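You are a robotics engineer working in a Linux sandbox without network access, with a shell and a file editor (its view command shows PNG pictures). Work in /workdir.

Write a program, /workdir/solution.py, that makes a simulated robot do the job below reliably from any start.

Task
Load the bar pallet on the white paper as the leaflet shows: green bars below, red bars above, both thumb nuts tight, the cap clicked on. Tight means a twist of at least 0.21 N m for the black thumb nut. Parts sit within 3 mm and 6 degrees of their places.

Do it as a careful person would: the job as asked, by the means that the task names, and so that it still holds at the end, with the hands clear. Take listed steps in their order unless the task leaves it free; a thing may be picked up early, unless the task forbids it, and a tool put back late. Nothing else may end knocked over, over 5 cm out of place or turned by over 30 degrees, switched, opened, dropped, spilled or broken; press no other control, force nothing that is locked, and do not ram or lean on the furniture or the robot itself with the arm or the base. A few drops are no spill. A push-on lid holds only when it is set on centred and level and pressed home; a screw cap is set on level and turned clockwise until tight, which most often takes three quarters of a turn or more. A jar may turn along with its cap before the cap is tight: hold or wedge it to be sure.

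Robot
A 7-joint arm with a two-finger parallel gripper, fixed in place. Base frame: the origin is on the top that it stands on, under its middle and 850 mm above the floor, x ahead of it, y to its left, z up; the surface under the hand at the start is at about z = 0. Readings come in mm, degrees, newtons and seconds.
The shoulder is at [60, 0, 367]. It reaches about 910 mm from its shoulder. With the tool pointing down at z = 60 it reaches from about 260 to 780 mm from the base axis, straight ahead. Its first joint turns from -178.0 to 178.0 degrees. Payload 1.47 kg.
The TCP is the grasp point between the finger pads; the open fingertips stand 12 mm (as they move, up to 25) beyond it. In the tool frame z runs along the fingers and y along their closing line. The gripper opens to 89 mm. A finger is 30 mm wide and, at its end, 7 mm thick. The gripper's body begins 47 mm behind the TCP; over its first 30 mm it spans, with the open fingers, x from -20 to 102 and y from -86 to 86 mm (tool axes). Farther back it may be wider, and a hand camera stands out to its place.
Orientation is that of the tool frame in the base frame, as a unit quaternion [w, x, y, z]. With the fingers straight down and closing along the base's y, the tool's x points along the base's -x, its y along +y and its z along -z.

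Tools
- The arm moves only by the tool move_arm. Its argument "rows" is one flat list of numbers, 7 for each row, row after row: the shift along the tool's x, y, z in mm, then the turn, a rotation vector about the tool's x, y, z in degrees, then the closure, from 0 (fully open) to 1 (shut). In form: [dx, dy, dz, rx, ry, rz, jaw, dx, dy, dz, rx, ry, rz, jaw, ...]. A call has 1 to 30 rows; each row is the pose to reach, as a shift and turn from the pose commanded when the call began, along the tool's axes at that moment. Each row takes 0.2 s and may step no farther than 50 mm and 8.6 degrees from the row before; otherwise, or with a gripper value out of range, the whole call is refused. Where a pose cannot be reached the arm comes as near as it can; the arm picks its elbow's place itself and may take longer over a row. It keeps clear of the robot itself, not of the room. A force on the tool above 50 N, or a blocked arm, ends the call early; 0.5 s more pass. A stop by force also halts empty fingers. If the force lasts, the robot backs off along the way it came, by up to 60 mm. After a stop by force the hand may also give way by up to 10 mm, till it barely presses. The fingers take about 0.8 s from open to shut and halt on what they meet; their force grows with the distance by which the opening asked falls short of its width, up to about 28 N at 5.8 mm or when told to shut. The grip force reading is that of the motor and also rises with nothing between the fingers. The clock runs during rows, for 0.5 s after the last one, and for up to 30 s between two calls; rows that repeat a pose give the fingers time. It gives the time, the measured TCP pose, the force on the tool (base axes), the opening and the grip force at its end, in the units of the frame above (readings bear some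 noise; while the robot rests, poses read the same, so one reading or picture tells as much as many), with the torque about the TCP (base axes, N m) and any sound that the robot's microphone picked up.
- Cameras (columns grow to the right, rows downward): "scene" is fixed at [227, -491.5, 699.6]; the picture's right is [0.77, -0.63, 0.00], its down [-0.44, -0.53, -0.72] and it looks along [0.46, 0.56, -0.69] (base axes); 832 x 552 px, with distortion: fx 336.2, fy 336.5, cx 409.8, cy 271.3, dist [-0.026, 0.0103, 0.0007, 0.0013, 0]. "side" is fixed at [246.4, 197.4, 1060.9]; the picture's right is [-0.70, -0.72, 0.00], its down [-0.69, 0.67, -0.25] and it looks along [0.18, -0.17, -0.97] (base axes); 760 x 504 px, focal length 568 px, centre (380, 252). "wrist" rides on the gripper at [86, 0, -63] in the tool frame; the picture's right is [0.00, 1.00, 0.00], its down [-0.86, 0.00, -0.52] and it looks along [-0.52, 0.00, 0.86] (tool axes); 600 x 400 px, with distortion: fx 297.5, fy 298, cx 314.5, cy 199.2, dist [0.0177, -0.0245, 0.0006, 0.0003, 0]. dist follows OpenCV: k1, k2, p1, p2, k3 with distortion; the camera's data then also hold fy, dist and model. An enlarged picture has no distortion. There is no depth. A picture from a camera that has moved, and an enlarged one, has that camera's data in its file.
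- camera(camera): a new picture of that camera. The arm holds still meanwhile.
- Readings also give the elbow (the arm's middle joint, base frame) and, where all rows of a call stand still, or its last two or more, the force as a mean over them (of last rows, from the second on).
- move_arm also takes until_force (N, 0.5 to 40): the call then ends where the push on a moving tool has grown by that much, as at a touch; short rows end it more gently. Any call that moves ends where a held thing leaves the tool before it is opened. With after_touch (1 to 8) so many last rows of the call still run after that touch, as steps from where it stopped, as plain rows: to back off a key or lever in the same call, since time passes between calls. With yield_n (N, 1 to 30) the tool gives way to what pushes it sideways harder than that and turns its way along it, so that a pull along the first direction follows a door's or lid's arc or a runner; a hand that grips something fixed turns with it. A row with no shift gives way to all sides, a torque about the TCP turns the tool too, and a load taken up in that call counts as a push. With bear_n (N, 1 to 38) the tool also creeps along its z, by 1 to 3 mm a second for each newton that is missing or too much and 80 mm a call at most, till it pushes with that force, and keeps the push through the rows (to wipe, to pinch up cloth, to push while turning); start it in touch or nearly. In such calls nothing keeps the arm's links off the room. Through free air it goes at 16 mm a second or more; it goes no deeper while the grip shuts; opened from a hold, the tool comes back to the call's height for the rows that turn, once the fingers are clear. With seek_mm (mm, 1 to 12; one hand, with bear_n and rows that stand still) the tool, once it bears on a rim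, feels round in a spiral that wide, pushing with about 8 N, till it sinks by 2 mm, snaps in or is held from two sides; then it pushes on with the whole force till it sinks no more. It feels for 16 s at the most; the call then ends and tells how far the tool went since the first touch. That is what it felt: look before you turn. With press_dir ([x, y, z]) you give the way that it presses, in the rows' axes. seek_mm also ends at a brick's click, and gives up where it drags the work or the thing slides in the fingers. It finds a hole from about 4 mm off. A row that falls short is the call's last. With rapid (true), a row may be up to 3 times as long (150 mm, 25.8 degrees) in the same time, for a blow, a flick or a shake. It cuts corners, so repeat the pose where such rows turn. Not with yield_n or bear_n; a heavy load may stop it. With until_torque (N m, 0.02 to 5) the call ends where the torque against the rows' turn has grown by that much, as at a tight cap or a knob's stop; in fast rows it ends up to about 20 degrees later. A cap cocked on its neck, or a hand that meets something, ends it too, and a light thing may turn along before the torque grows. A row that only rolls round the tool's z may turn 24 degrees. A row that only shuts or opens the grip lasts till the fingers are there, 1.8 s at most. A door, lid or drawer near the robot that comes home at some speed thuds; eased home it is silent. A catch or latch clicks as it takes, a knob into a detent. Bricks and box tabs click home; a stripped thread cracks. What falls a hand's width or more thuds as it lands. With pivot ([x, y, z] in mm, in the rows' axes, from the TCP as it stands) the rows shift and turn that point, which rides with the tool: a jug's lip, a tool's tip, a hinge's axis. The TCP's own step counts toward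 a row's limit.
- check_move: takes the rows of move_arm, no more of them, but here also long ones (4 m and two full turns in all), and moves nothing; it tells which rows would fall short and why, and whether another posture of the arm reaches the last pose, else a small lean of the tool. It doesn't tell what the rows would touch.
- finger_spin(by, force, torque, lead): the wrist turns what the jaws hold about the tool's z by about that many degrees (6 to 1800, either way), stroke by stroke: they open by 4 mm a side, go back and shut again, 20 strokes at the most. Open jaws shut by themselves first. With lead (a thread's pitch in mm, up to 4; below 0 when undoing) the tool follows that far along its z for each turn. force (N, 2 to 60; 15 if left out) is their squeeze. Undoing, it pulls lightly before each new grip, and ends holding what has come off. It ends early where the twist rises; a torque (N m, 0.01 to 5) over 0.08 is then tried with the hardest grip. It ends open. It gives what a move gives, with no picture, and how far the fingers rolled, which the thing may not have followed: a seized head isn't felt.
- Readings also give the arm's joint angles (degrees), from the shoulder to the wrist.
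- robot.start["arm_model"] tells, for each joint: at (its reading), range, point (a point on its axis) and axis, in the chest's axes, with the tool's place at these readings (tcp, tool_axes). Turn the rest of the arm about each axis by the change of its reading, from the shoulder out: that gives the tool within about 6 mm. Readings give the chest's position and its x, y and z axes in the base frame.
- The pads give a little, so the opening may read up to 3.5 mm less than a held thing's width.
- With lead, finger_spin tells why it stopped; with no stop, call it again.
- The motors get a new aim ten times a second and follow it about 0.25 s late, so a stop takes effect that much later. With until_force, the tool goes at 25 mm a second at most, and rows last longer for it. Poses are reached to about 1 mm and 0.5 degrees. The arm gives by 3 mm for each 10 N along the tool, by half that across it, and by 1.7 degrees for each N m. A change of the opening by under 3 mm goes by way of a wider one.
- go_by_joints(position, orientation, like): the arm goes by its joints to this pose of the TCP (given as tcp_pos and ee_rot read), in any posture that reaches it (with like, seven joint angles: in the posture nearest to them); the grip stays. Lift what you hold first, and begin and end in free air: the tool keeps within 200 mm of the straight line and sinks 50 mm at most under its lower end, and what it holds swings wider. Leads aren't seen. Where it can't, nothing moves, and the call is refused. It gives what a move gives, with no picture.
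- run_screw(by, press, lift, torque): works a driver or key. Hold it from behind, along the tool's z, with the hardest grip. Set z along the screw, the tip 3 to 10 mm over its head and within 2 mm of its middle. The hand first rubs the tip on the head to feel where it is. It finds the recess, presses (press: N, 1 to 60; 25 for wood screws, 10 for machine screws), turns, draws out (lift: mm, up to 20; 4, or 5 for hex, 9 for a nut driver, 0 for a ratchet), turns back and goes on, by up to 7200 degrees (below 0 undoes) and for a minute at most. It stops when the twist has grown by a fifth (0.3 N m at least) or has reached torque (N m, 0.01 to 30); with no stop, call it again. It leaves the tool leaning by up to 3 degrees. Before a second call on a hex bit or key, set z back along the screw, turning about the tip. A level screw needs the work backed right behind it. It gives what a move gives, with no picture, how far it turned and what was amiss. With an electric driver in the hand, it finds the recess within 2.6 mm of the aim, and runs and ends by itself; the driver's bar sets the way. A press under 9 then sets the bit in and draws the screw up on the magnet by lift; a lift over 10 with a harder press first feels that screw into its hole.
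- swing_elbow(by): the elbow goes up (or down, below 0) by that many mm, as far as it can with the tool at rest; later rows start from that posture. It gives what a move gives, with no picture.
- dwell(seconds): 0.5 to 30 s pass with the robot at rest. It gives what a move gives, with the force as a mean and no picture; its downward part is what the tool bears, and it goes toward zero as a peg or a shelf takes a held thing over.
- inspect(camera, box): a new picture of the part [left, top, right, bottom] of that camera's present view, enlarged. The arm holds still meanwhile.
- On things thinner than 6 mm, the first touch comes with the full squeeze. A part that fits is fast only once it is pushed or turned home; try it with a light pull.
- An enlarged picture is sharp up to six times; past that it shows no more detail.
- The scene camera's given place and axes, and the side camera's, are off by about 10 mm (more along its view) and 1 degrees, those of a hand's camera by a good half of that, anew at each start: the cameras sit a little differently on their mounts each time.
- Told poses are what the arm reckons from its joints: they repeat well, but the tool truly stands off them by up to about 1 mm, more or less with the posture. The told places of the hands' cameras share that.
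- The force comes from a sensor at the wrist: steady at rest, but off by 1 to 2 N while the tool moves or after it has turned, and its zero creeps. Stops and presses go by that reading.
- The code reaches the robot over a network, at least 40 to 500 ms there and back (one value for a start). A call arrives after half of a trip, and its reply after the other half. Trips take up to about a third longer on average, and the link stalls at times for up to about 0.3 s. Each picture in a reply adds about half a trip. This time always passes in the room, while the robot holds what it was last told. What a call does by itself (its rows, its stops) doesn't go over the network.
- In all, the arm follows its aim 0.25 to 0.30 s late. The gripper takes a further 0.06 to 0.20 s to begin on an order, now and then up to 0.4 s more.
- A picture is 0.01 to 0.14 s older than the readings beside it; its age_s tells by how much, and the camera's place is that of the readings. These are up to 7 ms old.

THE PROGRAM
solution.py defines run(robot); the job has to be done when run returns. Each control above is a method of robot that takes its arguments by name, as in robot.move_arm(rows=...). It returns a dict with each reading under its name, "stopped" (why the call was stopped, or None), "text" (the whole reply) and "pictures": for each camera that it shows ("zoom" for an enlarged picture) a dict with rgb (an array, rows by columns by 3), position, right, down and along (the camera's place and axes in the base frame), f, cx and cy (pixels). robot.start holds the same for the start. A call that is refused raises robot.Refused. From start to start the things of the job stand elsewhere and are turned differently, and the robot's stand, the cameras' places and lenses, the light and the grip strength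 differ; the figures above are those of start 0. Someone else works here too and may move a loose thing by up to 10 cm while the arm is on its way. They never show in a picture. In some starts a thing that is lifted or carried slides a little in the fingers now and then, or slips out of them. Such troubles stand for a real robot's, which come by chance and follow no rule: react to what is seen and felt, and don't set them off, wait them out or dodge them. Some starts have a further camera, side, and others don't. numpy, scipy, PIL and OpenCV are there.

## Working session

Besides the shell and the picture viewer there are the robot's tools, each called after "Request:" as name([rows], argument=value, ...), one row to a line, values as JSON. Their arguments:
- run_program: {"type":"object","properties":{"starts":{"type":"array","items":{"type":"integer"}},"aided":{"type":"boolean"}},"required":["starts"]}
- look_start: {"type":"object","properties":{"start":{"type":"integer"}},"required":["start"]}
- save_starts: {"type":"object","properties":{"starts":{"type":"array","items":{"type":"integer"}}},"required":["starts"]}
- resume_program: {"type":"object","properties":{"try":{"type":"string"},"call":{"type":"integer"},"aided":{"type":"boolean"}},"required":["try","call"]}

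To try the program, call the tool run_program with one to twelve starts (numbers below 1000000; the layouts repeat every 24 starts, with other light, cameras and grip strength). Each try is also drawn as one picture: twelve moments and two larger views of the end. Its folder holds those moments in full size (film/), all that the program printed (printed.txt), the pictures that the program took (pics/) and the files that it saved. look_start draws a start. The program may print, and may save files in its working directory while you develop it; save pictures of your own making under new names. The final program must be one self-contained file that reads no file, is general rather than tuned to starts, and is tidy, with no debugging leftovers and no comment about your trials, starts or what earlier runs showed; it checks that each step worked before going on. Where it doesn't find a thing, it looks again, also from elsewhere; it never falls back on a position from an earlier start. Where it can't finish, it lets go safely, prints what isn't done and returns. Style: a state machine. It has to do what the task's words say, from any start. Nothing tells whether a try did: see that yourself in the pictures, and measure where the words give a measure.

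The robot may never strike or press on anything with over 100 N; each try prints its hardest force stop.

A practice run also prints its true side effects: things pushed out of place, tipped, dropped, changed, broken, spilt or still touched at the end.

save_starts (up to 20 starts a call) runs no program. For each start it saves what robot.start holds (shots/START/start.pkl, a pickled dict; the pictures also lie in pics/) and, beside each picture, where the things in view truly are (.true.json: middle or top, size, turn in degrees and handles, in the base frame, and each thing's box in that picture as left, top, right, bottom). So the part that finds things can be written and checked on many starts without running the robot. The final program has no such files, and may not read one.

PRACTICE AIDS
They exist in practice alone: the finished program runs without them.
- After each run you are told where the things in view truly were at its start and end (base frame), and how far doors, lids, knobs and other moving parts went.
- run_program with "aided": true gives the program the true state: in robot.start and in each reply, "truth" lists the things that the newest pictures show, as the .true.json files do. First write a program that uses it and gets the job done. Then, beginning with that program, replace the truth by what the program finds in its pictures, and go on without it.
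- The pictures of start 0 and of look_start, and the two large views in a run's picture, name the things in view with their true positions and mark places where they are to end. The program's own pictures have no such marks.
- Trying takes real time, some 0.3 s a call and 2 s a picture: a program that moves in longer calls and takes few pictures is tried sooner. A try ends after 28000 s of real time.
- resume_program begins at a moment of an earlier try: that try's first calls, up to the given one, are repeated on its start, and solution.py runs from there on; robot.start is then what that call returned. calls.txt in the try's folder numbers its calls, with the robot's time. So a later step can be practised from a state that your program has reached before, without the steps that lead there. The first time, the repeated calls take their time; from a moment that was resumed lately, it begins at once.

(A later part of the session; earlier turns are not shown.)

```bash
cd /workdir; d=$(ls -d runs/* | tail -1); echo $d; sed 's/\. */ /g' $d/printed.txt | head -c 3500
```

```text
runs/009_start4
True
[205, 170, 150] 0 [ 50 16 0 174 -0 -10 50 ] [ 50 -29 0 178 0 31 50 ] True [ 49 -29 1 178 1 32 49 ] 2 every row is in reach
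[205, 170, 150] 0 [  49 25 4 147 168 -9 -116 ] [ -11 5 64 149 171 -30 -119 ] True [ -12 5 64 149 171 -29 -120 ] 7 every row is in reach
[205, 170, 150] 0 [  50 25 -4 147 -168 -9 -145 ] [ 110 5 -64 149 -171 -30 -142 ] False [ 109 -44 -73 164 -64 46 -168 ] 10 would fall short: row 3, 4, 5, 6, 7, 8, 9, 10, 11, 12, 13, 14, 15 (row 3: joint 7 at its end (1 is at the shoulder); short by 3 0 
[214, 10, 150] 0 [  11 19 0 160 164 -0 -152 ] [  32 -11 -23 162 171 -28 -164 ] True [  36 -11 -27 162 169 -28 -161 ] 10 would fall short: row 4 (row 4: joint 1 at its end (1 is at the shoulder); short by 28 0 mm and 0 0 degrees; another posture of th
[214, 10, 150] 0 [  -4 19 -0 160 -164 -0 160 ] [ -24 -11 24 162 -171 -28 171 ] True [ -55 -16 46 164 -155 -30 149 ] 13 would fall short: row 2, 3, 4 (row 2: joint 5, 7 at its end (1 is at the shoulder); short by 19 0 mm and 0 0 degrees; another post
[214, 10, 150] 90 [ 11 19 0 160 164 -0 118 ] [ 32 -11 -23 162 171 -28 107 ] True [ 30 -10 -23 162 172 -28 105 ] 12 would fall short: row 4 (row 4: joint 1, 7 at its end (1 is at the shoulder); short by 28 0 mm and 0 0 degrees; another posture of
[214, 10, 150] 90 [  -4 19 -0 160 -164 -0 70 ] [ -24 -11 23 162 -171 -28 81 ] True [ -26 -11 25 162 -170 -28 80 ] 14 would fall short: row 2, 3, 4 (row 2: the arm would meet the robot's body; short by 22 0 mm and 0 0 degrees; another posture of th
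[195, 0, 150] 0 [  10 18 -1 164 166 2 -158 ] [  22 -14 -17 166 171 -28 -167 ] True [  49 -19 -36 168 157 -30 -146 ] 13 would fall short: row 3, 4 (row 3: the arm would meet the robot's body; short by 7 0 mm and 0 0 degrees; no clear posture reaches 
[195, 0, 150] 0 [  -9 18 1 164 -166 2 158 ] [ -22 -14 17 166 -171 -28 167 ] True [ -50 -19 38 168 -157 -30 145 ] 12 would fall short: row 2, 3, 4 (row 2: the arm would meet the robot's body; short by 15 0 mm and 0 0 degrees; no clear posture reac
[200, -45, 150] 20 [ -9 19 -0 162 165 0 166 ] [  7 -12 -21 164 171 -28 155 ] True [  6 -12 -20 164 172 -28 154 ] 17 would fall short: row 2, 4 (row 2: joint 5 at its end (1 is at the shoulder); short by 17 0 mm and 0 0 degrees; another posture of
[200, -45, 150] 20 [ -26 19 0 162 -165 0 119 ] [ -43 -12 21 164 -171 -28 129 ] True [ -45 -12 22 164 -170 -28 127 ] 12 would fall short: row 2, 3, 4 (row 2: joint 5 at its end (1 is at the shoulder); short by 15 0 mm and 0 0 degrees; another posture
[275, 0, 150] 0 [  0 15 0 176 -0 -11 0 ] [-23 -35 34 178 33 37 -21 ] False [ -4 -14 -6 166 -4 26 -15 ] 7 every row is in reach
[275, 0, 150] 0 [  -0 24 4 149 168 -8 -164 ] [ -76 4 79 150 171 -29 -169 ] True [ -83 26 98 155 136 -38 -126 ] 8 every row is in reach
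[275, 0, 150] 0 [   0 24 -4 149 -168 -8 164 ] [  76 4 -79 150 -171 -29 169 ] True [  83 26 -98 155 -135 -38 125 ] 11 every row is in reach
[300, 0, 150] 180 [   2 16 -6 171 -12 -7 -171 ] [  12 -25 -16 174 -14 30 -171 ] False [ 46 -40 -61 172 -58 44 21 ] 4 every row is in reach
[300, 0, 150] 180 [ -1 26 4 143 170 -11 12 ] [-40 7 44 145 171 -30 11 ] True [-40 6 44 145 171 -30 11 ] 8 every row is in reach
[300, 0, 150] 180 [   1 26 -4 143 -170 -11 -12 ] [  40 7 -44 145 -171 -30 -11 ] True [  43 7 -47 146 -170 -30 -13 ] 13 every row is in reach
[181, -105, 150] -45 [ -34 20 1 159 164 -1 -152 ] [ -11 -10 -26 161 171 -28 -163 ] True [  -6 -10 -30 161 170 -28 -162 ] 13 would fall short: row 4 (row 4: joint 3 at its end (1 is at t
```

```bash
cd /workdir && ls -la . src ex runs runs/009* && wc -l src/*.py
```

```text
.:
total 88
drwxr-xr-x  9 agent agent  4096 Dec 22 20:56 .
drwxr-xr-x 22 root  root   4096 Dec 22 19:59 ..
-rw-r--r--  1 agent agent  1077 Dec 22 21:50 dev.py
drwxr-xr-x  2 agent agent  4096 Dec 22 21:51 ex
-rw-r--r--  1 agent agent   781 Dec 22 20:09 mont.py
drwxr-xr-x  2 agent agent  4096 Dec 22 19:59 pics
-rw-r--r--  1 agent agent  1356 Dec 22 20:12 rect.py
drwxr-xr-x  9 agent agent  4096 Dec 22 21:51 runs
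drwxr-xr-x 26 agent agent  4096 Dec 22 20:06 shots
-rw-r--r--  1 agent agent 29787 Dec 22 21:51 solution.py
drwxr-xr-x  2 agent agent  4096 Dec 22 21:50 src
drwxr-xr-x  3 agent agent  4096 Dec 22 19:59 start0
drwxr-xr-x  2 agent agent  4096 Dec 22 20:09 tmp
-rw-r--r--  1 agent agent   351 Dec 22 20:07 tr.py

ex:
total 52
drwxr-xr-x 2 agent agent 4096 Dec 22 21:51 .
drwxr-xr-x 9 agent agent 4096 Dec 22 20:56 ..
-rw-r--r-- 1 agent agent  710 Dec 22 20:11 e1.py
-rw-r--r-- 1 agent agent  882 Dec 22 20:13 e2.py
-rw-r--r-- 1 agent agent 2785 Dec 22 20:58 e3.py
-rw-r--r-- 1 agent agent  916 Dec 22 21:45 e4.py
-rw-r--r-- 1 agent agent  773 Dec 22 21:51 e5.py
-rw-r--r-- 1 agent agent 2518 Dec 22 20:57 geo.py
-rw-r--r-- 1 agent agent 1508 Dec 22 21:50 k1.py
-rw-r--r-- 1 agent agent 4315 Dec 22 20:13 lib0.py
-rw-r--r-- 1 agent agent 1116 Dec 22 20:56 m1.py
-rw-r--r-- 1 agent agent 1861 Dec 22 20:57 m2.py

runs:
total 36
drwxr-xr-x 9 agent agent 4096 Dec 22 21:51 .
drwxr-xr-x 9 agent agent 4096 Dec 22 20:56 ..
drwxr-xr-x 3 agent agent 4096 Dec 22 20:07 003_start1
drwxr-xr-x 4 agent agent 4096 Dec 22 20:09 004_start4
drwxr-xr-x 4 agent agent 4096 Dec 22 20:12 005_start4
drwxr-xr-x 4 agent agent 4096 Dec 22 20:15 006_start4
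drwxr-xr-x 4 agent agent 4096 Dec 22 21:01 007_start4
drwxr-xr-x 4 agent agent 4096 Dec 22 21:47 008_start4
drwxr-xr-x 4 agent agent 4096 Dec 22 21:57 009_start4

runs/009_start4:
total 1680
drwxr-xr-x 4 agent agent    4096 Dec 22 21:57 .
drwxr-xr-x 9 agent agent    4096 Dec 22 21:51 ..
-rw-r--r-- 1 agent agent    2765 Jan  1  1970 calls.txt
drwxr-xr-x 2 agent agent    4096 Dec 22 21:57 film
-rw-r--r-- 1 agent agent 1656128 Jan  1  1970 film.png
drwxr-xr-x 2 agent agent    4096 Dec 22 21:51 pics
-rw-r--r-- 1 agent agent    4980 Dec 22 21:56 printed.txt
-rw-r--r-- 1 agent agent   29787 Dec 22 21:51 solution.py

src:
total 48
drwxr-xr-x 2 agent agent  4096 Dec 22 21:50 .
drwxr-xr-x 9 agent agent  4096 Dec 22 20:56 ..
-rw-r--r-- 1 agent agent    94 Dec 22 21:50 00_head.py
-rw-r--r-- 1 agent agent  2383 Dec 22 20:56 10_geometry.py
-rw-r--r-- 1 agent agent  5690 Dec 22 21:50 20_parts.py
-rw-r--r-- 1 agent agent 11150 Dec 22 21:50 30_vision.py
-rw-r--r-- 1 agent agent  9697 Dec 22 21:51 50_arm.py
    6 src/00_head.py
   85 src/10_geometry.py
  133 src/20_parts.py
  219 src/30_vision.py
  198 src/50_arm.py
  641 total
```

```bash
cd /workdir && cat src/00_head.py src/10_geometry.py src/20_parts.py
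```

```text
import itertools

import cv2
import numpy as np
from scipy.spatial.transform import Rotation

# ---------------------------------------------------------------- geometry

UP = np.array([0.0, 0.0, 1.0])


def unit(v):
    return v / np.maximum(np.linalg.norm(v, axis=-1, keepdims=True), 1e-9)


def turn(degrees):
    """Rotation matrix of a rotation vector in degrees."""
    return cv2.Rodrigues(np.radians(np.asarray(degrees, float)))[0]


def turn_of(rotation):
    return Rotation.from_matrix(rotation[:3, :3]).as_rotvec(degrees=True)


def frame(position=(0, 0, 0), rotation=None):
    pose = np.eye(4)
    pose[:3, 3] = position
    if rotation is not None:
        pose[:3, :3] = rotation
    return pose


def flat(x, y, z, yaw):
    """Pose of a thing that lies level."""
    return frame((x, y, z), turn((0, 0, yaw)))


def hand_down(position, yaw):
    """Tool pose with the fingers down and the camera side towards `yaw`."""
    return frame(position, turn((0, 0, yaw)) @ np.diag([1.0, -1.0, -1.0]))


def inverse(pose):
    return frame(-pose[:3, :3].T @ pose[:3, 3], pose[:3, :3].T)


def carry(pose, points):
    return np.asarray(points, float) @ pose[:3, :3].T + pose[:3, 3]


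def shifted(pose, shift):
    return frame(pose[:3, 3] + shift, pose[:3, :3])


def yaw_of(pose):
    return np.degrees(np.arctan2(pose[1, 0], pose[0, 0]))


def tilt_of(pose):
    return np.degrees(np.arccos(np.clip(pose[2, 2], -1, 1)))


def wrap(degrees):
    return (degrees + 180) % 360 - 180


def gap(a, b):
    """Distance seen from above between two points or poses."""
    a, b = (np.asarray(v)[:2, 3] if np.shape(v) == (4, 4) else np.asarray(v)[:2] for v in (a, b))
    return float(np.linalg.norm(a - b))


def heading(yaw):
    return np.array([np.cos(np.radians(yaw)), np.sin(np.radians(yaw)), 0.0])


def block(low, high, bevel=0.0):
    """Corners of a box with bevelled edges."""
    middle, half = (np.add(low, high) / 2, np.subtract(high, low) / 2)
    signs = np.array(list(itertools.product((-1, 1), repeat=3)))
    if not bevel:
        return middle + signs * half
    return np.vstack([middle + signs * (half - bevel * (1 - axis)) for axis in np.eye(3)])


def drum(x, y, levels, sides=24):
    """Corners of an upright solid of revolution; levels are (radius, height)."""
    angle = np.arange(sides) * 2 * np.pi / sides
    return np.vstack([np.c_[x + r * np.cos(angle), y + r * np.sin(angle), np.full(sides, z)]
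                      for r, z in levels])

# ---------------------------------------------------------------- the parts and the hand

# Every part has its origin in its middle and its holes along z. A bar's x points to its hole.
# The pallet's origin is under its middle; pins 0, 2 and 4 stand on its +y side.
PINS = [(41.0 * (k - 2), 14.0 * (-1) ** k, top) for k, top in enumerate((92.0, 78.0, 88.0, 78.0, 92.0))]
BAR_HOLE = 14.0
PALLET_TOP = 12.0
HALF = {"green": (52.5, 12.5, 12.5), "red": (52.5, 12.5, 12.5), "divider": (110.0, 25.0, 4.0),
        "strap": (110.0, 25.0, 4.0), "nut": (15.5, 15.5, 8.0), "cap": (10.0, 10.0, 9.0),
        "pallet": (113.0, 65.0, 6.0)}
BARS, PLATES, ROUND = ("green", "red"), ("divider", "strap"), ("nut", "cap")
# The leaflet's steps: part, height of its underside on the pallet, pins.
LEAFLET = [("green", 12.0, (0, 1, 2, 3, 4)), ("divider", 37.0, (2,)), ("red", 45.0, (0, 1, 2, 3, 4)),
           ("strap", 70.0, (2,)), ("nut", 78.0, (0, 4)), ("cap", 78.0, (2,))]


class Shape:
    """A part as the camera sees it: convex solids and the rims of holes."""

    def __init__(self, solids, rims=()):
        self.solids = solids  # (corners, the cue that is stronger inside the outline)
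        self.rims = rims      # (middle, outward normal, radius)
        self.corners = solids[0][0]


def make_shape(kind):
    half = np.array(HALF[kind])
    if kind in BARS:
        normals = np.array([UP, -UP, (0, 1, 0), (0, -1, 0)])
        return Shape([(block(-half, half, 1.5), kind)], [((BAR_HOLE, 0, 0) + 12.5 * n, n, 5.4) for n in normals])
    if kind in PLATES:
        rims = [((x, y, 0) + 4 * n, n, 5.5) for x, y, _ in PINS for n in (UP, -UP)]
        return Shape([(block(-half, half), "yellow" if kind == "divider" else "any")], rims)
    if kind == "nut":
        return Shape([(drum(0, 0, [(8, -8), (15.5, -2), (15.5, 8)]), "dark")], [(8 * n, n, 5.2) for n in (UP, -UP)])
    if kind == "cap":
        return Shape([(drum(0, 0, [(10, -9), (10, 7.4), (8.4, 9)]), "blue")], [(-9 * UP, -UP, 5.2)])
    pins = [(drum(x, y, [(5, top - 22), (5, top - 2.5), (3.6, top)], 16), "any") for x, y, top in PINS]
    return Shape([(block((-113, -65, 0), (113, 65, PALLET_TOP), 1.5), "dark")] + pins)


def skin(low, high, spacing):
    """Points on the faces of a box."""
    ticks = [np.linspace(a, b, int(np.ceil((b - a) / spacing)) + 1) for a, b in zip(low, high)]
    grid = np.stack(np.meshgrid(*ticks), -1).reshape(-1, 3)
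    return grid[(np.isclose(grid, low) | np.isclose(grid, high)).any(1)]


def make_skin(kind):
    half = np.array(HALF[kind])
    if kind in ROUND:
        return drum(0, 0, [(r * half[0], z * half[2]) for r in (0.5, 1) for z in (-1, 0, 1)], 16)
    if kind == "pallet":
        pins = [drum(x, y, [(5, z) for z in np.arange(top, PALLET_TOP, -5)], 8) for x, y, top in PINS]
        return np.vstack(pins + [skin((-113, -65, 0), (113, 65, PALLET_TOP + 4), 8)])
    return skin(-half, half, 6)


SHAPE = {kind: make_shape(kind) for kind in HALF}
SKIN = {kind: make_skin(kind) for kind in HALF}


def seat_on_pallet(kind, level, pin):
    """Where a part belongs, in the pallet's frame."""
    x, y, _ = PINS[pin]
    z = level + HALF[kind][2]
    if kind in BARS:
        return flat(x, 0, z, 90 * np.sign(y))
    return flat(0, 0, z, 0) if kind in PLATES else flat(x, y, z, 0)


class Part:
    def __init__(self, kind, pose, share=1.0):
        self.kind, self.pose, self.share = kind, pose, share

    @property
    def middle(self):
        return self.pose[:3, 3]

    @property
    def corners(self):
        return carry(self.pose, SHAPE[self.kind].corners)

    @property
    def points(self):
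        return carry(self.pose, SKIN[self.kind])


FULL_OPENING = 88.8
CAMERA_IN_TOOL = np.array([86.0, 0.0, -63.0])


def tip_reach(opening):
    """How far the fingertips stand beyond the TCP."""
    return np.sqrt(55.0 ** 2 - (opening / 2 - 9) ** 2) - 30.0


def finger_boxes(opening):
    """Both fingers with their links as (low, high) corners in the tool frame."""
    tip, inner = tip_reach(opening), opening / 2
    one = [((-15, inner, tip - 20), (15, inner + 7, tip)), ((-16, inner, tip - 38), (16, inner + 13, tip - 20)),
           ((-16, inner, tip - 50), (16, inner + 22, tip - 38)), ((-16, inner, tip - 70), (16, inner + 34, tip - 50))]
    return one + [((a[0], -b[1], a[2]), (b[0], -a[1], b[2])) for a, b in one]


def hand_boxes(opening):
    wide = max(55.0, opening / 2 + 42)
    return np.array(finger_boxes(opening) + [
        ((-10, -wide, -100), (10, wide, -45)), ((-22, -55, -75), (22, 55, -47)),
        ((-32, -58, -110), (32, 58, -75)), ((-44, -58, -210), (44, 58, -110)),
        ((-68, -26, -145), (-30, 26, -82)), ((66, -17, -86), (104, 17, -46)), ((30, -8, -125), (80, 8, -70))], float)


def hand_clearance(tool, opening, points):
    """Least distance from the hand to the points; below zero where it would hit one."""
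    local = carry(inverse(tool), points)
    local = local[(np.abs(local - (18, 0, -92)) < (125, 125, 158)).all(1)]
    if not len(local):
        return 40.0
    boxes = hand_boxes(opening)
    outside = np.maximum(boxes[:, 0, None] - local, local - boxes[:, 1, None])
    return float(min(40.0, (np.linalg.norm(np.maximum(outside, 0), axis=2) + np.minimum(outside.max(2), 0)).min()))


def hand_lowest(tool, opening):
    """Heights of the lowest point of the fingertips and of the rest of the hand."""
    heights = [carry(tool, block(*box))[:, 2].min() for box in hand_boxes(opening)]
    return min(heights[0], heights[4]), min(heights[1:4] + heights[5:])


# The robot's own plate and foot.
STAND = np.vstack([skin((-135, -132, 74), (141, 212, 101), 10), drum(60, 0, [(64, z) for z in range(105, 300, 10)], 36)])
```

```bash
cd /workdir && cat src/30_vision.py src/50_arm.py; cat dev.py tr.py mont.py
```

```text
# ---------------------------------------------------------------- pictures and model fitting

class View:
    """One picture with its camera; `mount` corrects the told place of the hand camera."""

    def __init__(self, picture, mount=None, tool=None, opening=None):
        self.rgb = cv2.GaussianBlur(np.asarray(picture["rgb"], np.float32), (0, 0), 0.6)
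        self.height, self.width = self.rgb.shape[:2]
        axes = np.array([picture["right"], picture["down"], picture["along"]], float).T
        self.told = frame(picture["position"], Rotation.from_matrix(axes).as_matrix())
        self.focal = np.array([picture["f"], picture.get("fy", picture["f"])], float)
        self.centre = np.array([picture["cx"], picture["cy"]], float) - 0.5
        self.dist = np.array(picture.get("dist", np.zeros(5)), float)
        self.mount = np.eye(4) if mount is None else mount
        self.tool, self.opening = tool, opening
        self.blocked = np.zeros((self.height, self.width), np.uint8)
        if tool is not None:
            for box in finger_boxes(opening):
                self.paint(self.blocked, carry(tool, block(*box)), 1, self.focal[0] / 100)

    @property
    def pose(self):
        return self.told @ self.mount

    @property
    def eye(self):
        return self.pose[:3, 3]

    def project(self, points, pose=None):
        local = carry(inverse(self.pose if pose is None else pose), points)
        depth = np.maximum(local[..., 2], 1.0)
        x, y = local[..., 0] / depth, local[..., 1] / depth
        k1, k2, p1, p2 = self.dist[:4]
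        r2 = np.minimum(x * x + y * y, 2.6)
        gain = 1 + k1 * r2 + k2 * r2 * r2
        bent = np.stack([x * gain + 2 * p1 * x * y + p2 * (r2 + 2 * x * x),
                         y * gain + 2 * p2 * x * y + p1 * (r2 + 2 * y * y)], -1)
        return bent * self.focal + self.centre

    def rays(self, pixels):
        flat_xy = ((np.asarray(pixels, float).reshape(-1, 1, 2) - self.centre) / self.focal)
        xy = cv2.undistortPoints(flat_xy, np.eye(3), self.dist).reshape(-1, 2)
        return unit(np.c_[xy, np.ones(len(xy))]) @ self.pose[:3, :3].T

    def on_level(self, pixels, z):
        """Where the pixels' rays meet the level z."""
        rays = self.rays(pixels)
        return self.eye + rays * ((z - self.eye[2]) / np.minimum(rays[:, 2:], -1e-3))

    def scale(self, point):
        """Pixels per millimetre at a point."""
        return self.focal[0] / max((np.asarray(point) - self.eye) @ self.pose[:3, 2], 1.0)

    def inside(self, pixels, margin=2):
        u, v = pixels[..., 0], pixels[..., 1]
        return (u >= margin) & (v >= margin) & (u < self.width - 1 - margin) & (v < self.height - 1 - margin)

    def lookup(self, image, pixels):
        u = np.clip(np.round(pixels[..., 0]).astype(int), 0, self.width - 1)
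        v = np.clip(np.round(pixels[..., 1]).astype(int), 0, self.height - 1)
        return image[v, u]

    def sees(self, points, margin=2):
        pixels = self.project(points)
        return self.inside(pixels, margin) & (self.lookup(self.blocked, pixels) == 0)

    def paint(self, image, corners, value, grow):
        """Fill the outline of a convex solid, grown by so many pixels."""
        hull = cv2.convexHull(np.clip(self.project(corners), -9000, 9000).round().astype(np.int32))
        cv2.fillConvexPoly(image, hull, value)
        cv2.polylines(image, [hull], True, value, max(1, int(2 * grow)))

    def heights(self, cover):
        """For each pixel, the height under which things are hidden by fingers or by `cover`."""
        image = np.full(self.blocked.shape, -99, np.float32)
        for corners in sorted(cover, key=lambda c: c[:, 2].max()):
            self.paint(image, corners, float(corners[:, 2].max()) - 3, 2)
        image[self.blocked > 0] = 9999
        return image


def cue(rgb, name):
    """How strongly colours show a part's look, from about 0 to 1."""
    r, g, b = rgb[..., 0], rgb[..., 1], rgb[..., 2]
    top = np.maximum(np.maximum(r, g), b) + 12
    if name == "red":
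        return (r - np.maximum(g, b) - 0.8 * np.maximum(g - b, 0)) / top
    if name == "green":
        return (g - np.maximum(r, 0.85 * b)) / top
    if name == "blue":
        return (b - np.maximum(r, 0.8 * g)) / top
    if name == "yellow":
        return (np.minimum(g, 1.1 * r) - b - 0.6 * np.maximum(0.75 * r - g, 0)) / top
    return 1 - np.log(top / 12) / 3


def outline(shape, pose, view, heights, spacing=4.0):
    """Visible points of a shape's edges: points (own frame), pixels, outward normals, cues."""
    points, ahead, cues = [], [], []
    for corners, name in shape.solids:
        pixels = np.clip(view.project(carry(pose, corners)), -9000, 9000)
        order = cv2.convexHull(pixels.astype(np.float32), returnPoints=False).ravel()
        order = np.r_[order, order[0]]
        along = np.r_[0, np.cumsum(np.linalg.norm(np.diff(pixels[order], axis=0), axis=1))]
        marks = np.arange(spacing / 2, along[-1], max(spacing, along[-1] / 260))
        side = np.searchsorted(along, marks, "right") - 1
        a, b = corners[order[side]], corners[order[side + 1]]
        spot = a + (b - a) * ((marks - along[side]) / np.diff(along)[side])[:, None]
        points.append(spot)
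        ahead.append(spot + 0.1 * unit(b - a))
        cues += [name] * len(spot)
    eye = carry(inverse(pose), view.eye)
    for middle, normal, radius in shape.rims:
        if unit(eye - middle) @ normal < 0.3:
            continue
        a = unit(np.cross(normal, (0.6, 0.7, 0.3)))
        b = np.cross(a, normal)
        count = int(np.clip(9 * radius * view.scale(carry(pose, middle)) / spacing, 12, 48))
        angle = np.arange(count)[:, None] * 2 * np.pi / count
        spot = middle + radius * (np.cos(angle) * a + np.sin(angle) * b)
        points.append(spot)
        ahead.append(spot + 0.1 * (np.cos(angle) * b - np.sin(angle) * a))
        cues += ["hole"] * count
    points, ahead = np.vstack(points), np.vstack(ahead)
    pixels = view.project(carry(pose, points))
    tangents = unit(view.project(carry(pose, ahead)) - pixels)
    keep = view.inside(pixels, 3) & (view.lookup(heights, pixels) < carry(pose, points)[:, 2])
    return points[keep], pixels[keep], tangents[keep] @ np.array([[0, -1], [1, 0]]), np.array(cues)[keep]


def find_edges(view, pixels, normals, cues, reach):
    """Offset along each normal to the likeliest edge, and how clear that edge is (0 to 1)."""
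    steps = np.arange(-reach - 2.5, reach + 2.51, 0.5)
    line = pixels[:, None] + steps[:, None] * normals[:, None]
    across = (normals @ np.array([[0, 1], [-1, 0]]))[:, None]
    profile = sum(cv2.remap(view.rgb, (line + k * across).astype(np.float32), None, cv2.INTER_LINEAR,
                            borderMode=cv2.BORDER_REPLICATE) for k in (-1, 0, 1)) / 3
    slope = np.linalg.norm(profile[:, 5:-3] - profile[:, 3:-5], axis=2)
    before, after = profile[:, :-8], profile[:, 8:]
    gate = np.ones_like(slope)
    for name in set(cues) - {"any"}:
        rows = cues == name
        drop = cue(before[rows], name) - cue(after[rows], name)
        gate[rows] = np.clip(drop / (0.1 if name in ("hole", "dark") else 0.2), 0, 1)
    middle = slope[:, 1:-1]
    peak = (middle >= slope[:, :-2]) & (middle > slope[:, 2:])
    offsets = steps[5:-5]
    clear = peak * gate[:, 1:-1] * middle / (middle + 12) * (middle > 3)
    best = np.argmax(clear * np.exp(-0.5 * (offsets / (1.2 * reach)) ** 2), axis=1)
    rows = np.arange(len(best))
    a, b, c = (slope[rows, best + k] for k in range(3))
    fine = 0.25 * (a - c) / np.minimum(a - 2 * b + c, -1e-6)
    return offsets[best] + np.clip(fine, -0.25, 0.25), clear[rows, best]


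def nudged(pose, change, axes):
    """A pose shifted along, and turned about, the given axes through its own origin."""
    return frame(pose[:3, 3] + axes @ change[:3], turn(axes @ change[3:6]) @ pose[:3, :3])


def match_edges(shape, pose, view, heights, reach):
    """Pair a shape's outline with edges: misses (pixels), clearness, span and how the misses move."""
    points, pixels, normals, cues = outline(shape, pose, view, heights)
    if len(points) < 8:
        return None
    span = float(np.clip(np.ceil(reach * view.scale(pose[:3, 3])), 2, 60))
    offsets, clear = find_edges(view, pixels, normals, cues, span)
    world = carry(pose, points)
    pull = np.stack([((view.project(world + 0.05 * axis) - pixels) * normals).sum(1) / 0.05 for axis in np.eye(3)], 1)
    return offsets, clear, span, world, pull


def fit_together(parts, views, slack, reach, axes=np.eye(3), cover=(), mount_slack=None):
    """Fit parts to the edges in the views, setting each one's pose and its share of outline on an edge.

    `slack` is how far a pose may be off (mm and degrees, along `axes`) and `reach` how far to look
    for edges at first (mm). With `mount_slack` the hand camera's mount is fitted as well.
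    """
    spread = np.maximum(np.r_[np.tile(slack, len(parts)), np.zeros(6) if mount_slack is None else mount_slack], 1e-4)
    state = np.zeros(len(spread))
    first, mount = [part.pose for part in parts], views[0].mount
    first_mount = mount.copy()
    heights = [view.heights(cover) for view in views]
    for share in (1, 1, 0.6, 0.35, 0.2, 0, 0):
        found = []
        for k, part in enumerate(parts):
            part.share = 0.0
            for view, hidden in zip(views, heights):
                match = match_edges(SHAPE[part.kind], part.pose, view, hidden, share * reach)
                if match is None:
                    continue
                offsets, clear, span, world, pull = match
                slopes = np.zeros((len(offsets), len(state)))
                slopes[:, 6 * k:6 * k + 6] = np.c_[pull @ axes, np.radians(np.cross(world - part.middle, pull)) @ axes]
                slopes[:, -6:] = -np.c_[pull @ view.pose[:3, :3],
                                        np.radians(np.cross(world - view.eye, pull)) @ view.pose[:3, :3]]
                found.append((slopes, offsets, clear, np.full(len(clear), span / 4), np.full(len(clear), k)))
        if not found:
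            return
        slopes, offsets, clear, width, owner = (np.concatenate(column) for column in zip(*found))
        step = np.zeros(len(state))
        for soft in (4, 2, 1, 1, 1):
            weight = clear / (1 + ((slopes @ step - offsets) / (soft * width)) ** 2) ** 2 / (1 + width ** 2)
            normal = slopes.T @ (slopes * weight[:, None]) + np.diag(spread ** -2.0)
            step = np.linalg.solve(normal, slopes.T @ (weight * offsets) - state / spread ** 2)
        state = state + step
        on_edge = (np.abs(slopes @ step - offsets) < 1.0) & (clear > 0.2)
        for k, part in enumerate(parts):
            part.pose = nudged(first[k], state[6 * k:6 * k + 6], axes)
            part.share = float(on_edge[owner == k].sum() / max((owner == k).sum(), 20))
        if mount_slack is not None:
            mount[:] = first_mount @ frame(state[-6:-3], turn(state[-3:]))


def fit(kind, pose, views, slack, reach, axes=np.eye(3), cover=()):
    part = Part(kind, pose)
    fit_together([part], views, slack, reach, axes, cover)
    return part

# ---------------------------------------------------------------- the arm

class Chain:
    """The arm's kinematics, from the model that the robot tells."""

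    def __init__(self, start):
        model, chest = start["arm_model"], np.array(start["chest position"], float)
        self.zero = np.array(model["at"], float)
        self.limits = np.array(model["range"], float) + (4, -4)
        self.limits[3] = (26, 178)
        self.points = np.array(model["point"], float) + chest
        self.axes = unit(np.array(model["axis"], float))
        self.tool = frame(model["tcp"] + chest, Rotation.from_matrix(np.array(model["tool_axes"]).T).as_matrix())
        self.shoulder = self.points[0]

    def forward(self, joints):
        """Tool pose, and a point on each joint's axis with that axis."""
        rotation, shift, points, axes = np.eye(3), np.zeros(3), [], []
        for point, axis, angle in zip(self.points, self.axes, joints - self.zero):
            points.append(rotation @ point + shift)
            axes.append(rotation @ axis)
            rotation = rotation @ turn(axis * angle)
            shift = points[-1] - rotation @ point
        return frame(shift, rotation) @ self.tool, np.array(points), np.array(axes)

    def solve(self, goal, like, weights=(0.05, 0.05, 1, 0.05, 0.3, 0.05, 0.02)):
        """Joint angles for a tool pose, in a posture near `like`; None if there are none."""
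        joints = np.clip(like, *self.limits.T)
        for count in range(45):
            pose, points, axes = self.forward(joints)
            miss = np.r_[(goal[:3, 3] - pose[:3, 3]) / 300, np.radians(turn_of(goal[:3, :3] @ pose[:3, :3].T))]
            if count > 12 and np.linalg.norm(miss) < 3e-4:
                return joints
            slopes = np.vstack([np.cross(axes, pose[:3, 3] - points).T / 300, axes.T])
            pull = np.square(weights) * (3e-3 if count < 12 else 0.0)
            stiff = pull + (2e-3 if count < 12 else 2e-4)
            for _ in range(3):
                step = np.degrees(np.linalg.solve(slopes.T @ slopes + np.diag(stiff),
                                                  slopes.T @ miss + pull * np.radians(like - joints)))
                stuck = ((joints <= self.limits[:, 0]) & (step < -1e-3)) | ((joints >= self.limits[:, 1]) & (step > 1e-3))
                if not stuck.any():
                    break
                stiff = stiff + 1e4 * stuck
            joints = np.clip(joints + step * min(1, 25 / max(np.abs(step).max(), 1e-9)), *self.limits.T)
        return None

    def tidy(self, joints):
        """Whether the elbow is up and the wrist clear of the base."""
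        pose, points, _ = self.forward(joints)
        wrist, elbow = points[4] - self.shoulder, points[3] - self.shoulder
        swung = abs(elbow @ unit(np.cross(wrist, UP)))
        return swung < 110 and elbow[2] > 20 and np.hypot(*wrist[:2]) > 138 and gap(points[6], self.shoulder) > 125

    def postures(self, goal):
        """Elbow-up postures for a tool pose. Close to the base the wrist is turned outwards."""
        away = goal[:3, 3] - self.shoulder
        bearing, radius = np.degrees(np.arctan2(away[1], away[0])), np.hypot(*away[:2])
        for twist in (0,) if radius > 300 else (0, 160, -160) if radius > 215 else (160, -160):
            lean = np.interp(radius, (200, 700), (5, 55)) + (20 if twist else 0)
            like = np.array([bearing, lean, 0, np.interp(radius, (200, 700), (155, 60)), twist, 5 if twist else 35, 0])
            like[6] = wrap(yaw_of(self.forward(like)[0]) - yaw_of(goal))
            joints = self.solve(goal, like)
            if joints is not None and self.tidy(joints):
                yield joints

    def legs(self, start, end, depth=3):
        """Postures to pass through so that the tool keeps to a level arc round the base."""
        (a, _, _), (b, _, _) = self.forward(start), self.forward(end)
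        ends = [pose[:3, 3] - self.shoulder for pose in (a, b)]
        polar = np.array([(np.hypot(*v[:2]), np.arctan2(v[1], v[0]), v[2]) for v in ends])

        def on_arc(share, least=0.0):
            radius, bearing, z = polar[0] + share * (polar[1] - polar[0])
            return self.shoulder + max(radius, least) * heading(np.degrees(bearing)) + z * UP

        strays = False
        for share in (0.25, 0.5, 0.75):
            pose = self.forward(start + share * (end - start))[0]
            off = pose[:3, 3] - on_arc(share)
            lean = np.linalg.norm(pose[:3, 2] - (a[:3, 2] + share * (b[:3, 2] - a[:3, 2])))
            strays |= np.linalg.norm(off) > 55 or off[2] < -8 or lean > 0.17
        if depth and strays:
            like = (start + end) / 2
            pose = self.forward(like)[0]
            level = turn(np.degrees(np.cross(pose[:3, 2], unit(a[:3, 2] + b[:3, 2])))) @ pose[:3, :3]
            middle = self.solve(frame(on_arc(0.5, 290 if abs(end[4] - start[4]) > 100 else 0), level), like, np.ones(7))
            if middle is not None:
                return self.legs(start, middle, depth - 1) + self.legs(middle, end, depth - 1)
        return [end]


class Arm:
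    """The robot's calls, in base-frame poses. `aim` is the pose that it was last told."""

    def __init__(self, robot):
        self.robot, self.reading = robot, robot.start
        self.chain = Chain(robot.start)
        self.aim = self.pose
        self.closure = 0.0
        self.mount = np.eye(4)
        self.heard = ""

    @property
    def pose(self):
        w, x, y, z = self.reading["ee_rot"]
        return frame(self.reading["tcp_pos"], Rotation.from_quat([x, y, z, w]).as_matrix())

    @property
    def joints(self):
        return np.array(self.reading["joint angles"], float)

    @property
    def opening(self):
        return self.reading["opening"]

    @property
    def force(self):
        return np.array(self.reading["force"], float)

    def call(self, name, **arguments):
        self.reading = getattr(self.robot, name)(**arguments)
        self.heard += " " + self.reading["text"]
        return self.reading["stopped"]

    def rows(self, goal, step=35.0, swing=7.0):
        change = inverse(self.aim) @ goal
        whole = np.r_[change[:3, 3], turn_of(change)]
        count = int(max(1, np.ceil(np.linalg.norm(whole[:3]) / step), np.ceil(np.linalg.norm(whole[3:]) / swing)))
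        return [[*(whole * k / count), self.closure] for k in range(1, count + 1)]

    def move(self, goal, step=35.0, swing=7.0, **guard):
        """Move straight to a pose; returns whether the move ran to its end."""
        while True:
            rows = self.rows(goal, step, swing)
            begin, last = self.aim, np.array(rows[:30][-1])
            stopped = self.call("move_arm", rows=[float(v) for row in rows[:30] for v in row], **guard)
            self.aim = begin @ frame(last[:3], turn(last[3:6]))
            if stopped and "row's line" in stopped:
                way = self.aim[:3, 3] - begin[:3, 3]
                share = np.clip((self.pose[:3, 3] - begin[:3, 3]) @ way / max(way @ way, 1e-6), 0, 1)
                self.aim = begin @ frame(share * last[:3], turn(share * last[3:6]))
            elif stopped or np.linalg.norm(self.aim[:3, 3] - self.pose[:3, 3]) > 6:
                self.aim = self.pose
                return False
            if stopped or len(rows) <= 30:
                return not stopped

    def shift(self, by, **how):
        return self.move(shifted(self.aim, by), **how)

    def can_move(self, goal):
        reply = self.robot.check_move(rows=[float(v) for row in self.rows(goal, 45.0, 8.0)[:30] for v in row])
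        return "fall short" not in reply["text"] or str(reply.get("would fall short")).startswith("no")

    def travel(self, goal, joints):
        """Go by the joints through free air; returns whether the arm got there."""
        legs = self.chain.legs(self.joints, joints)
        for leg in legs:
            pose = goal if leg is legs[-1] else self.chain.forward(leg)[0]
            x, y, z, w = Rotation.from_matrix(pose[:3, :3]).as_quat()
            try:
                stopped = self.call("go_by_joints", position=pose[:3, 3].tolist(), orientation=[w, x, y, z],
                                    like=leg.tolist())
            except self.robot.Refused:
                if leg is legs[-1]:
                    return False
                continue
            self.aim = self.pose if stopped else pose
            if stopped:
                return False
        return True

    def grip(self, opening):
        self.closure = float(np.clip(1 - opening / FULL_OPENING, 0, 1))
        self.call("move_arm", rows=[0, 0, 0, 0, 0, 0, self.closure])

    def rest(self):
        self.call("dwell", seconds=0.5)

    def look(self, box=None):
        """A picture of the hand camera, or an enlarged part of it."""
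        if box is None:
            self.rest()
            picture = self.robot.camera(camera="wrist")["pictures"]["wrist"]
        else:
            picture = self.robot.inspect(camera="wrist", box=[int(v) for v in box])["pictures"]["zoom"]
        return View(picture, self.mount, self.pose, self.opening)

    def zoom(self, view, point, size):
        """Enlarge so many millimetres round a point of the view just taken."""
        half = np.clip(size * view.scale(point) / 2, 34, view.height / 2) * np.array([view.width / view.height, 1])
        middle = np.clip(view.project(point), half, (view.width, view.height) - half)
        return self.look(np.r_[middle - half, middle + half].round())

    def fixed_views(self):
        names = [name for name in self.robot.start["pictures"] if name != "wrist"]
        return [View(self.robot.camera(camera=name)["pictures"][name]) for name in names]

import glob,json,pickle,sys,os,time
import numpy as np, cv2
from mont import mont
from tr import things,start
for _f in sorted(glob.glob('/workdir/src/*.py')): exec(compile(open(_f).read(),_f,'exec'))
np.set_printoptions(suppress=True,precision=2,linewidth=170)
def loadpic(f):
    p=json.load(open(f.replace('.png','.json'))); p['rgb']=cv2.imread(f)[...,::-1]; return p
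def draw(view,parts,sc=1,cover=(),text=True):
    im=cv2.resize(np.clip(view.rgb,0,255).astype(np.uint8)[...,::-1].copy(),None,fx=sc,fy=sc,interpolation=cv2.INTER_CUBIC)
    H=view.heights(cover)
    for part in parts:
        pts,px,n,c=outline(SHAPE[part.kind],part.pose,view,H)
        if len(px)==0: continue
        o,cl=find_edges(view,px,n,c,2.0)
        for p,nn,oo,k in zip(px,n,o,cl):
            q=((p+.5)*sc-.5); cv2.circle(im,(int(round(q[0])),int(round(q[1]))),0 if sc<1.5 else 1,(255,255,0) if abs(oo)<1.0 and k>.2 else (255,0,255),-1)
        if text:
            q=px.min(0)*sc; cv2.putText(im,'%s%d'%(part.kind[0],part.share*100),(int(q[0]),int(q[1])+8),0,.4,(0,255,255),1)
    return im
import json,pickle,glob
def things(i):
    th={}
    for f in glob.glob(f'/workdir/shots/{i}/pics/*.true.json'):
        for t in json.load(open(f))['things']:
            th[(t['name'],tuple(t.get('centre',t.get('top',[]))))]=t
    return [t for k,t in sorted(th.items())]
def start(i): return pickle.load(open(f'/workdir/shots/{i}/start.pkl','rb'))
import cv2,sys,numpy as np
def mont(files,out,cols=3,sc=1.0,label=True):
    ims=[]
    for f in files:
        im=cv2.imread(f) if isinstance(f,str) else f
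        im=cv2.resize(im,None,fx=sc,fy=sc,interpolation=cv2.INTER_AREA if sc<1 else cv2.INTER_CUBIC)
        if label and isinstance(f,str): cv2.putText(im,f.split('/')[-1][:14],(3,14),0,0.45,(0,255,255),1)
        ims.append(im)
    h=max(i.shape[0] for i in ims); w=max(i.shape[1] for i in ims)
    ims=[cv2.copyMakeBorder(im,0,h-im.shape[0],0,w-im.shape[1],0) for im in ims]
    while len(ims)%cols: ims.append(np.zeros_like(ims[0]))
    cv2.imwrite(out,np.vstack([np.hstack(ims[r:r+cols]) for r in range(0,len(ims),cols)]))
if __name__=='__main__':
    mont(sys.argv[4:],sys.argv[1],int(sys.argv[2]),float(sys.argv[3]))
```

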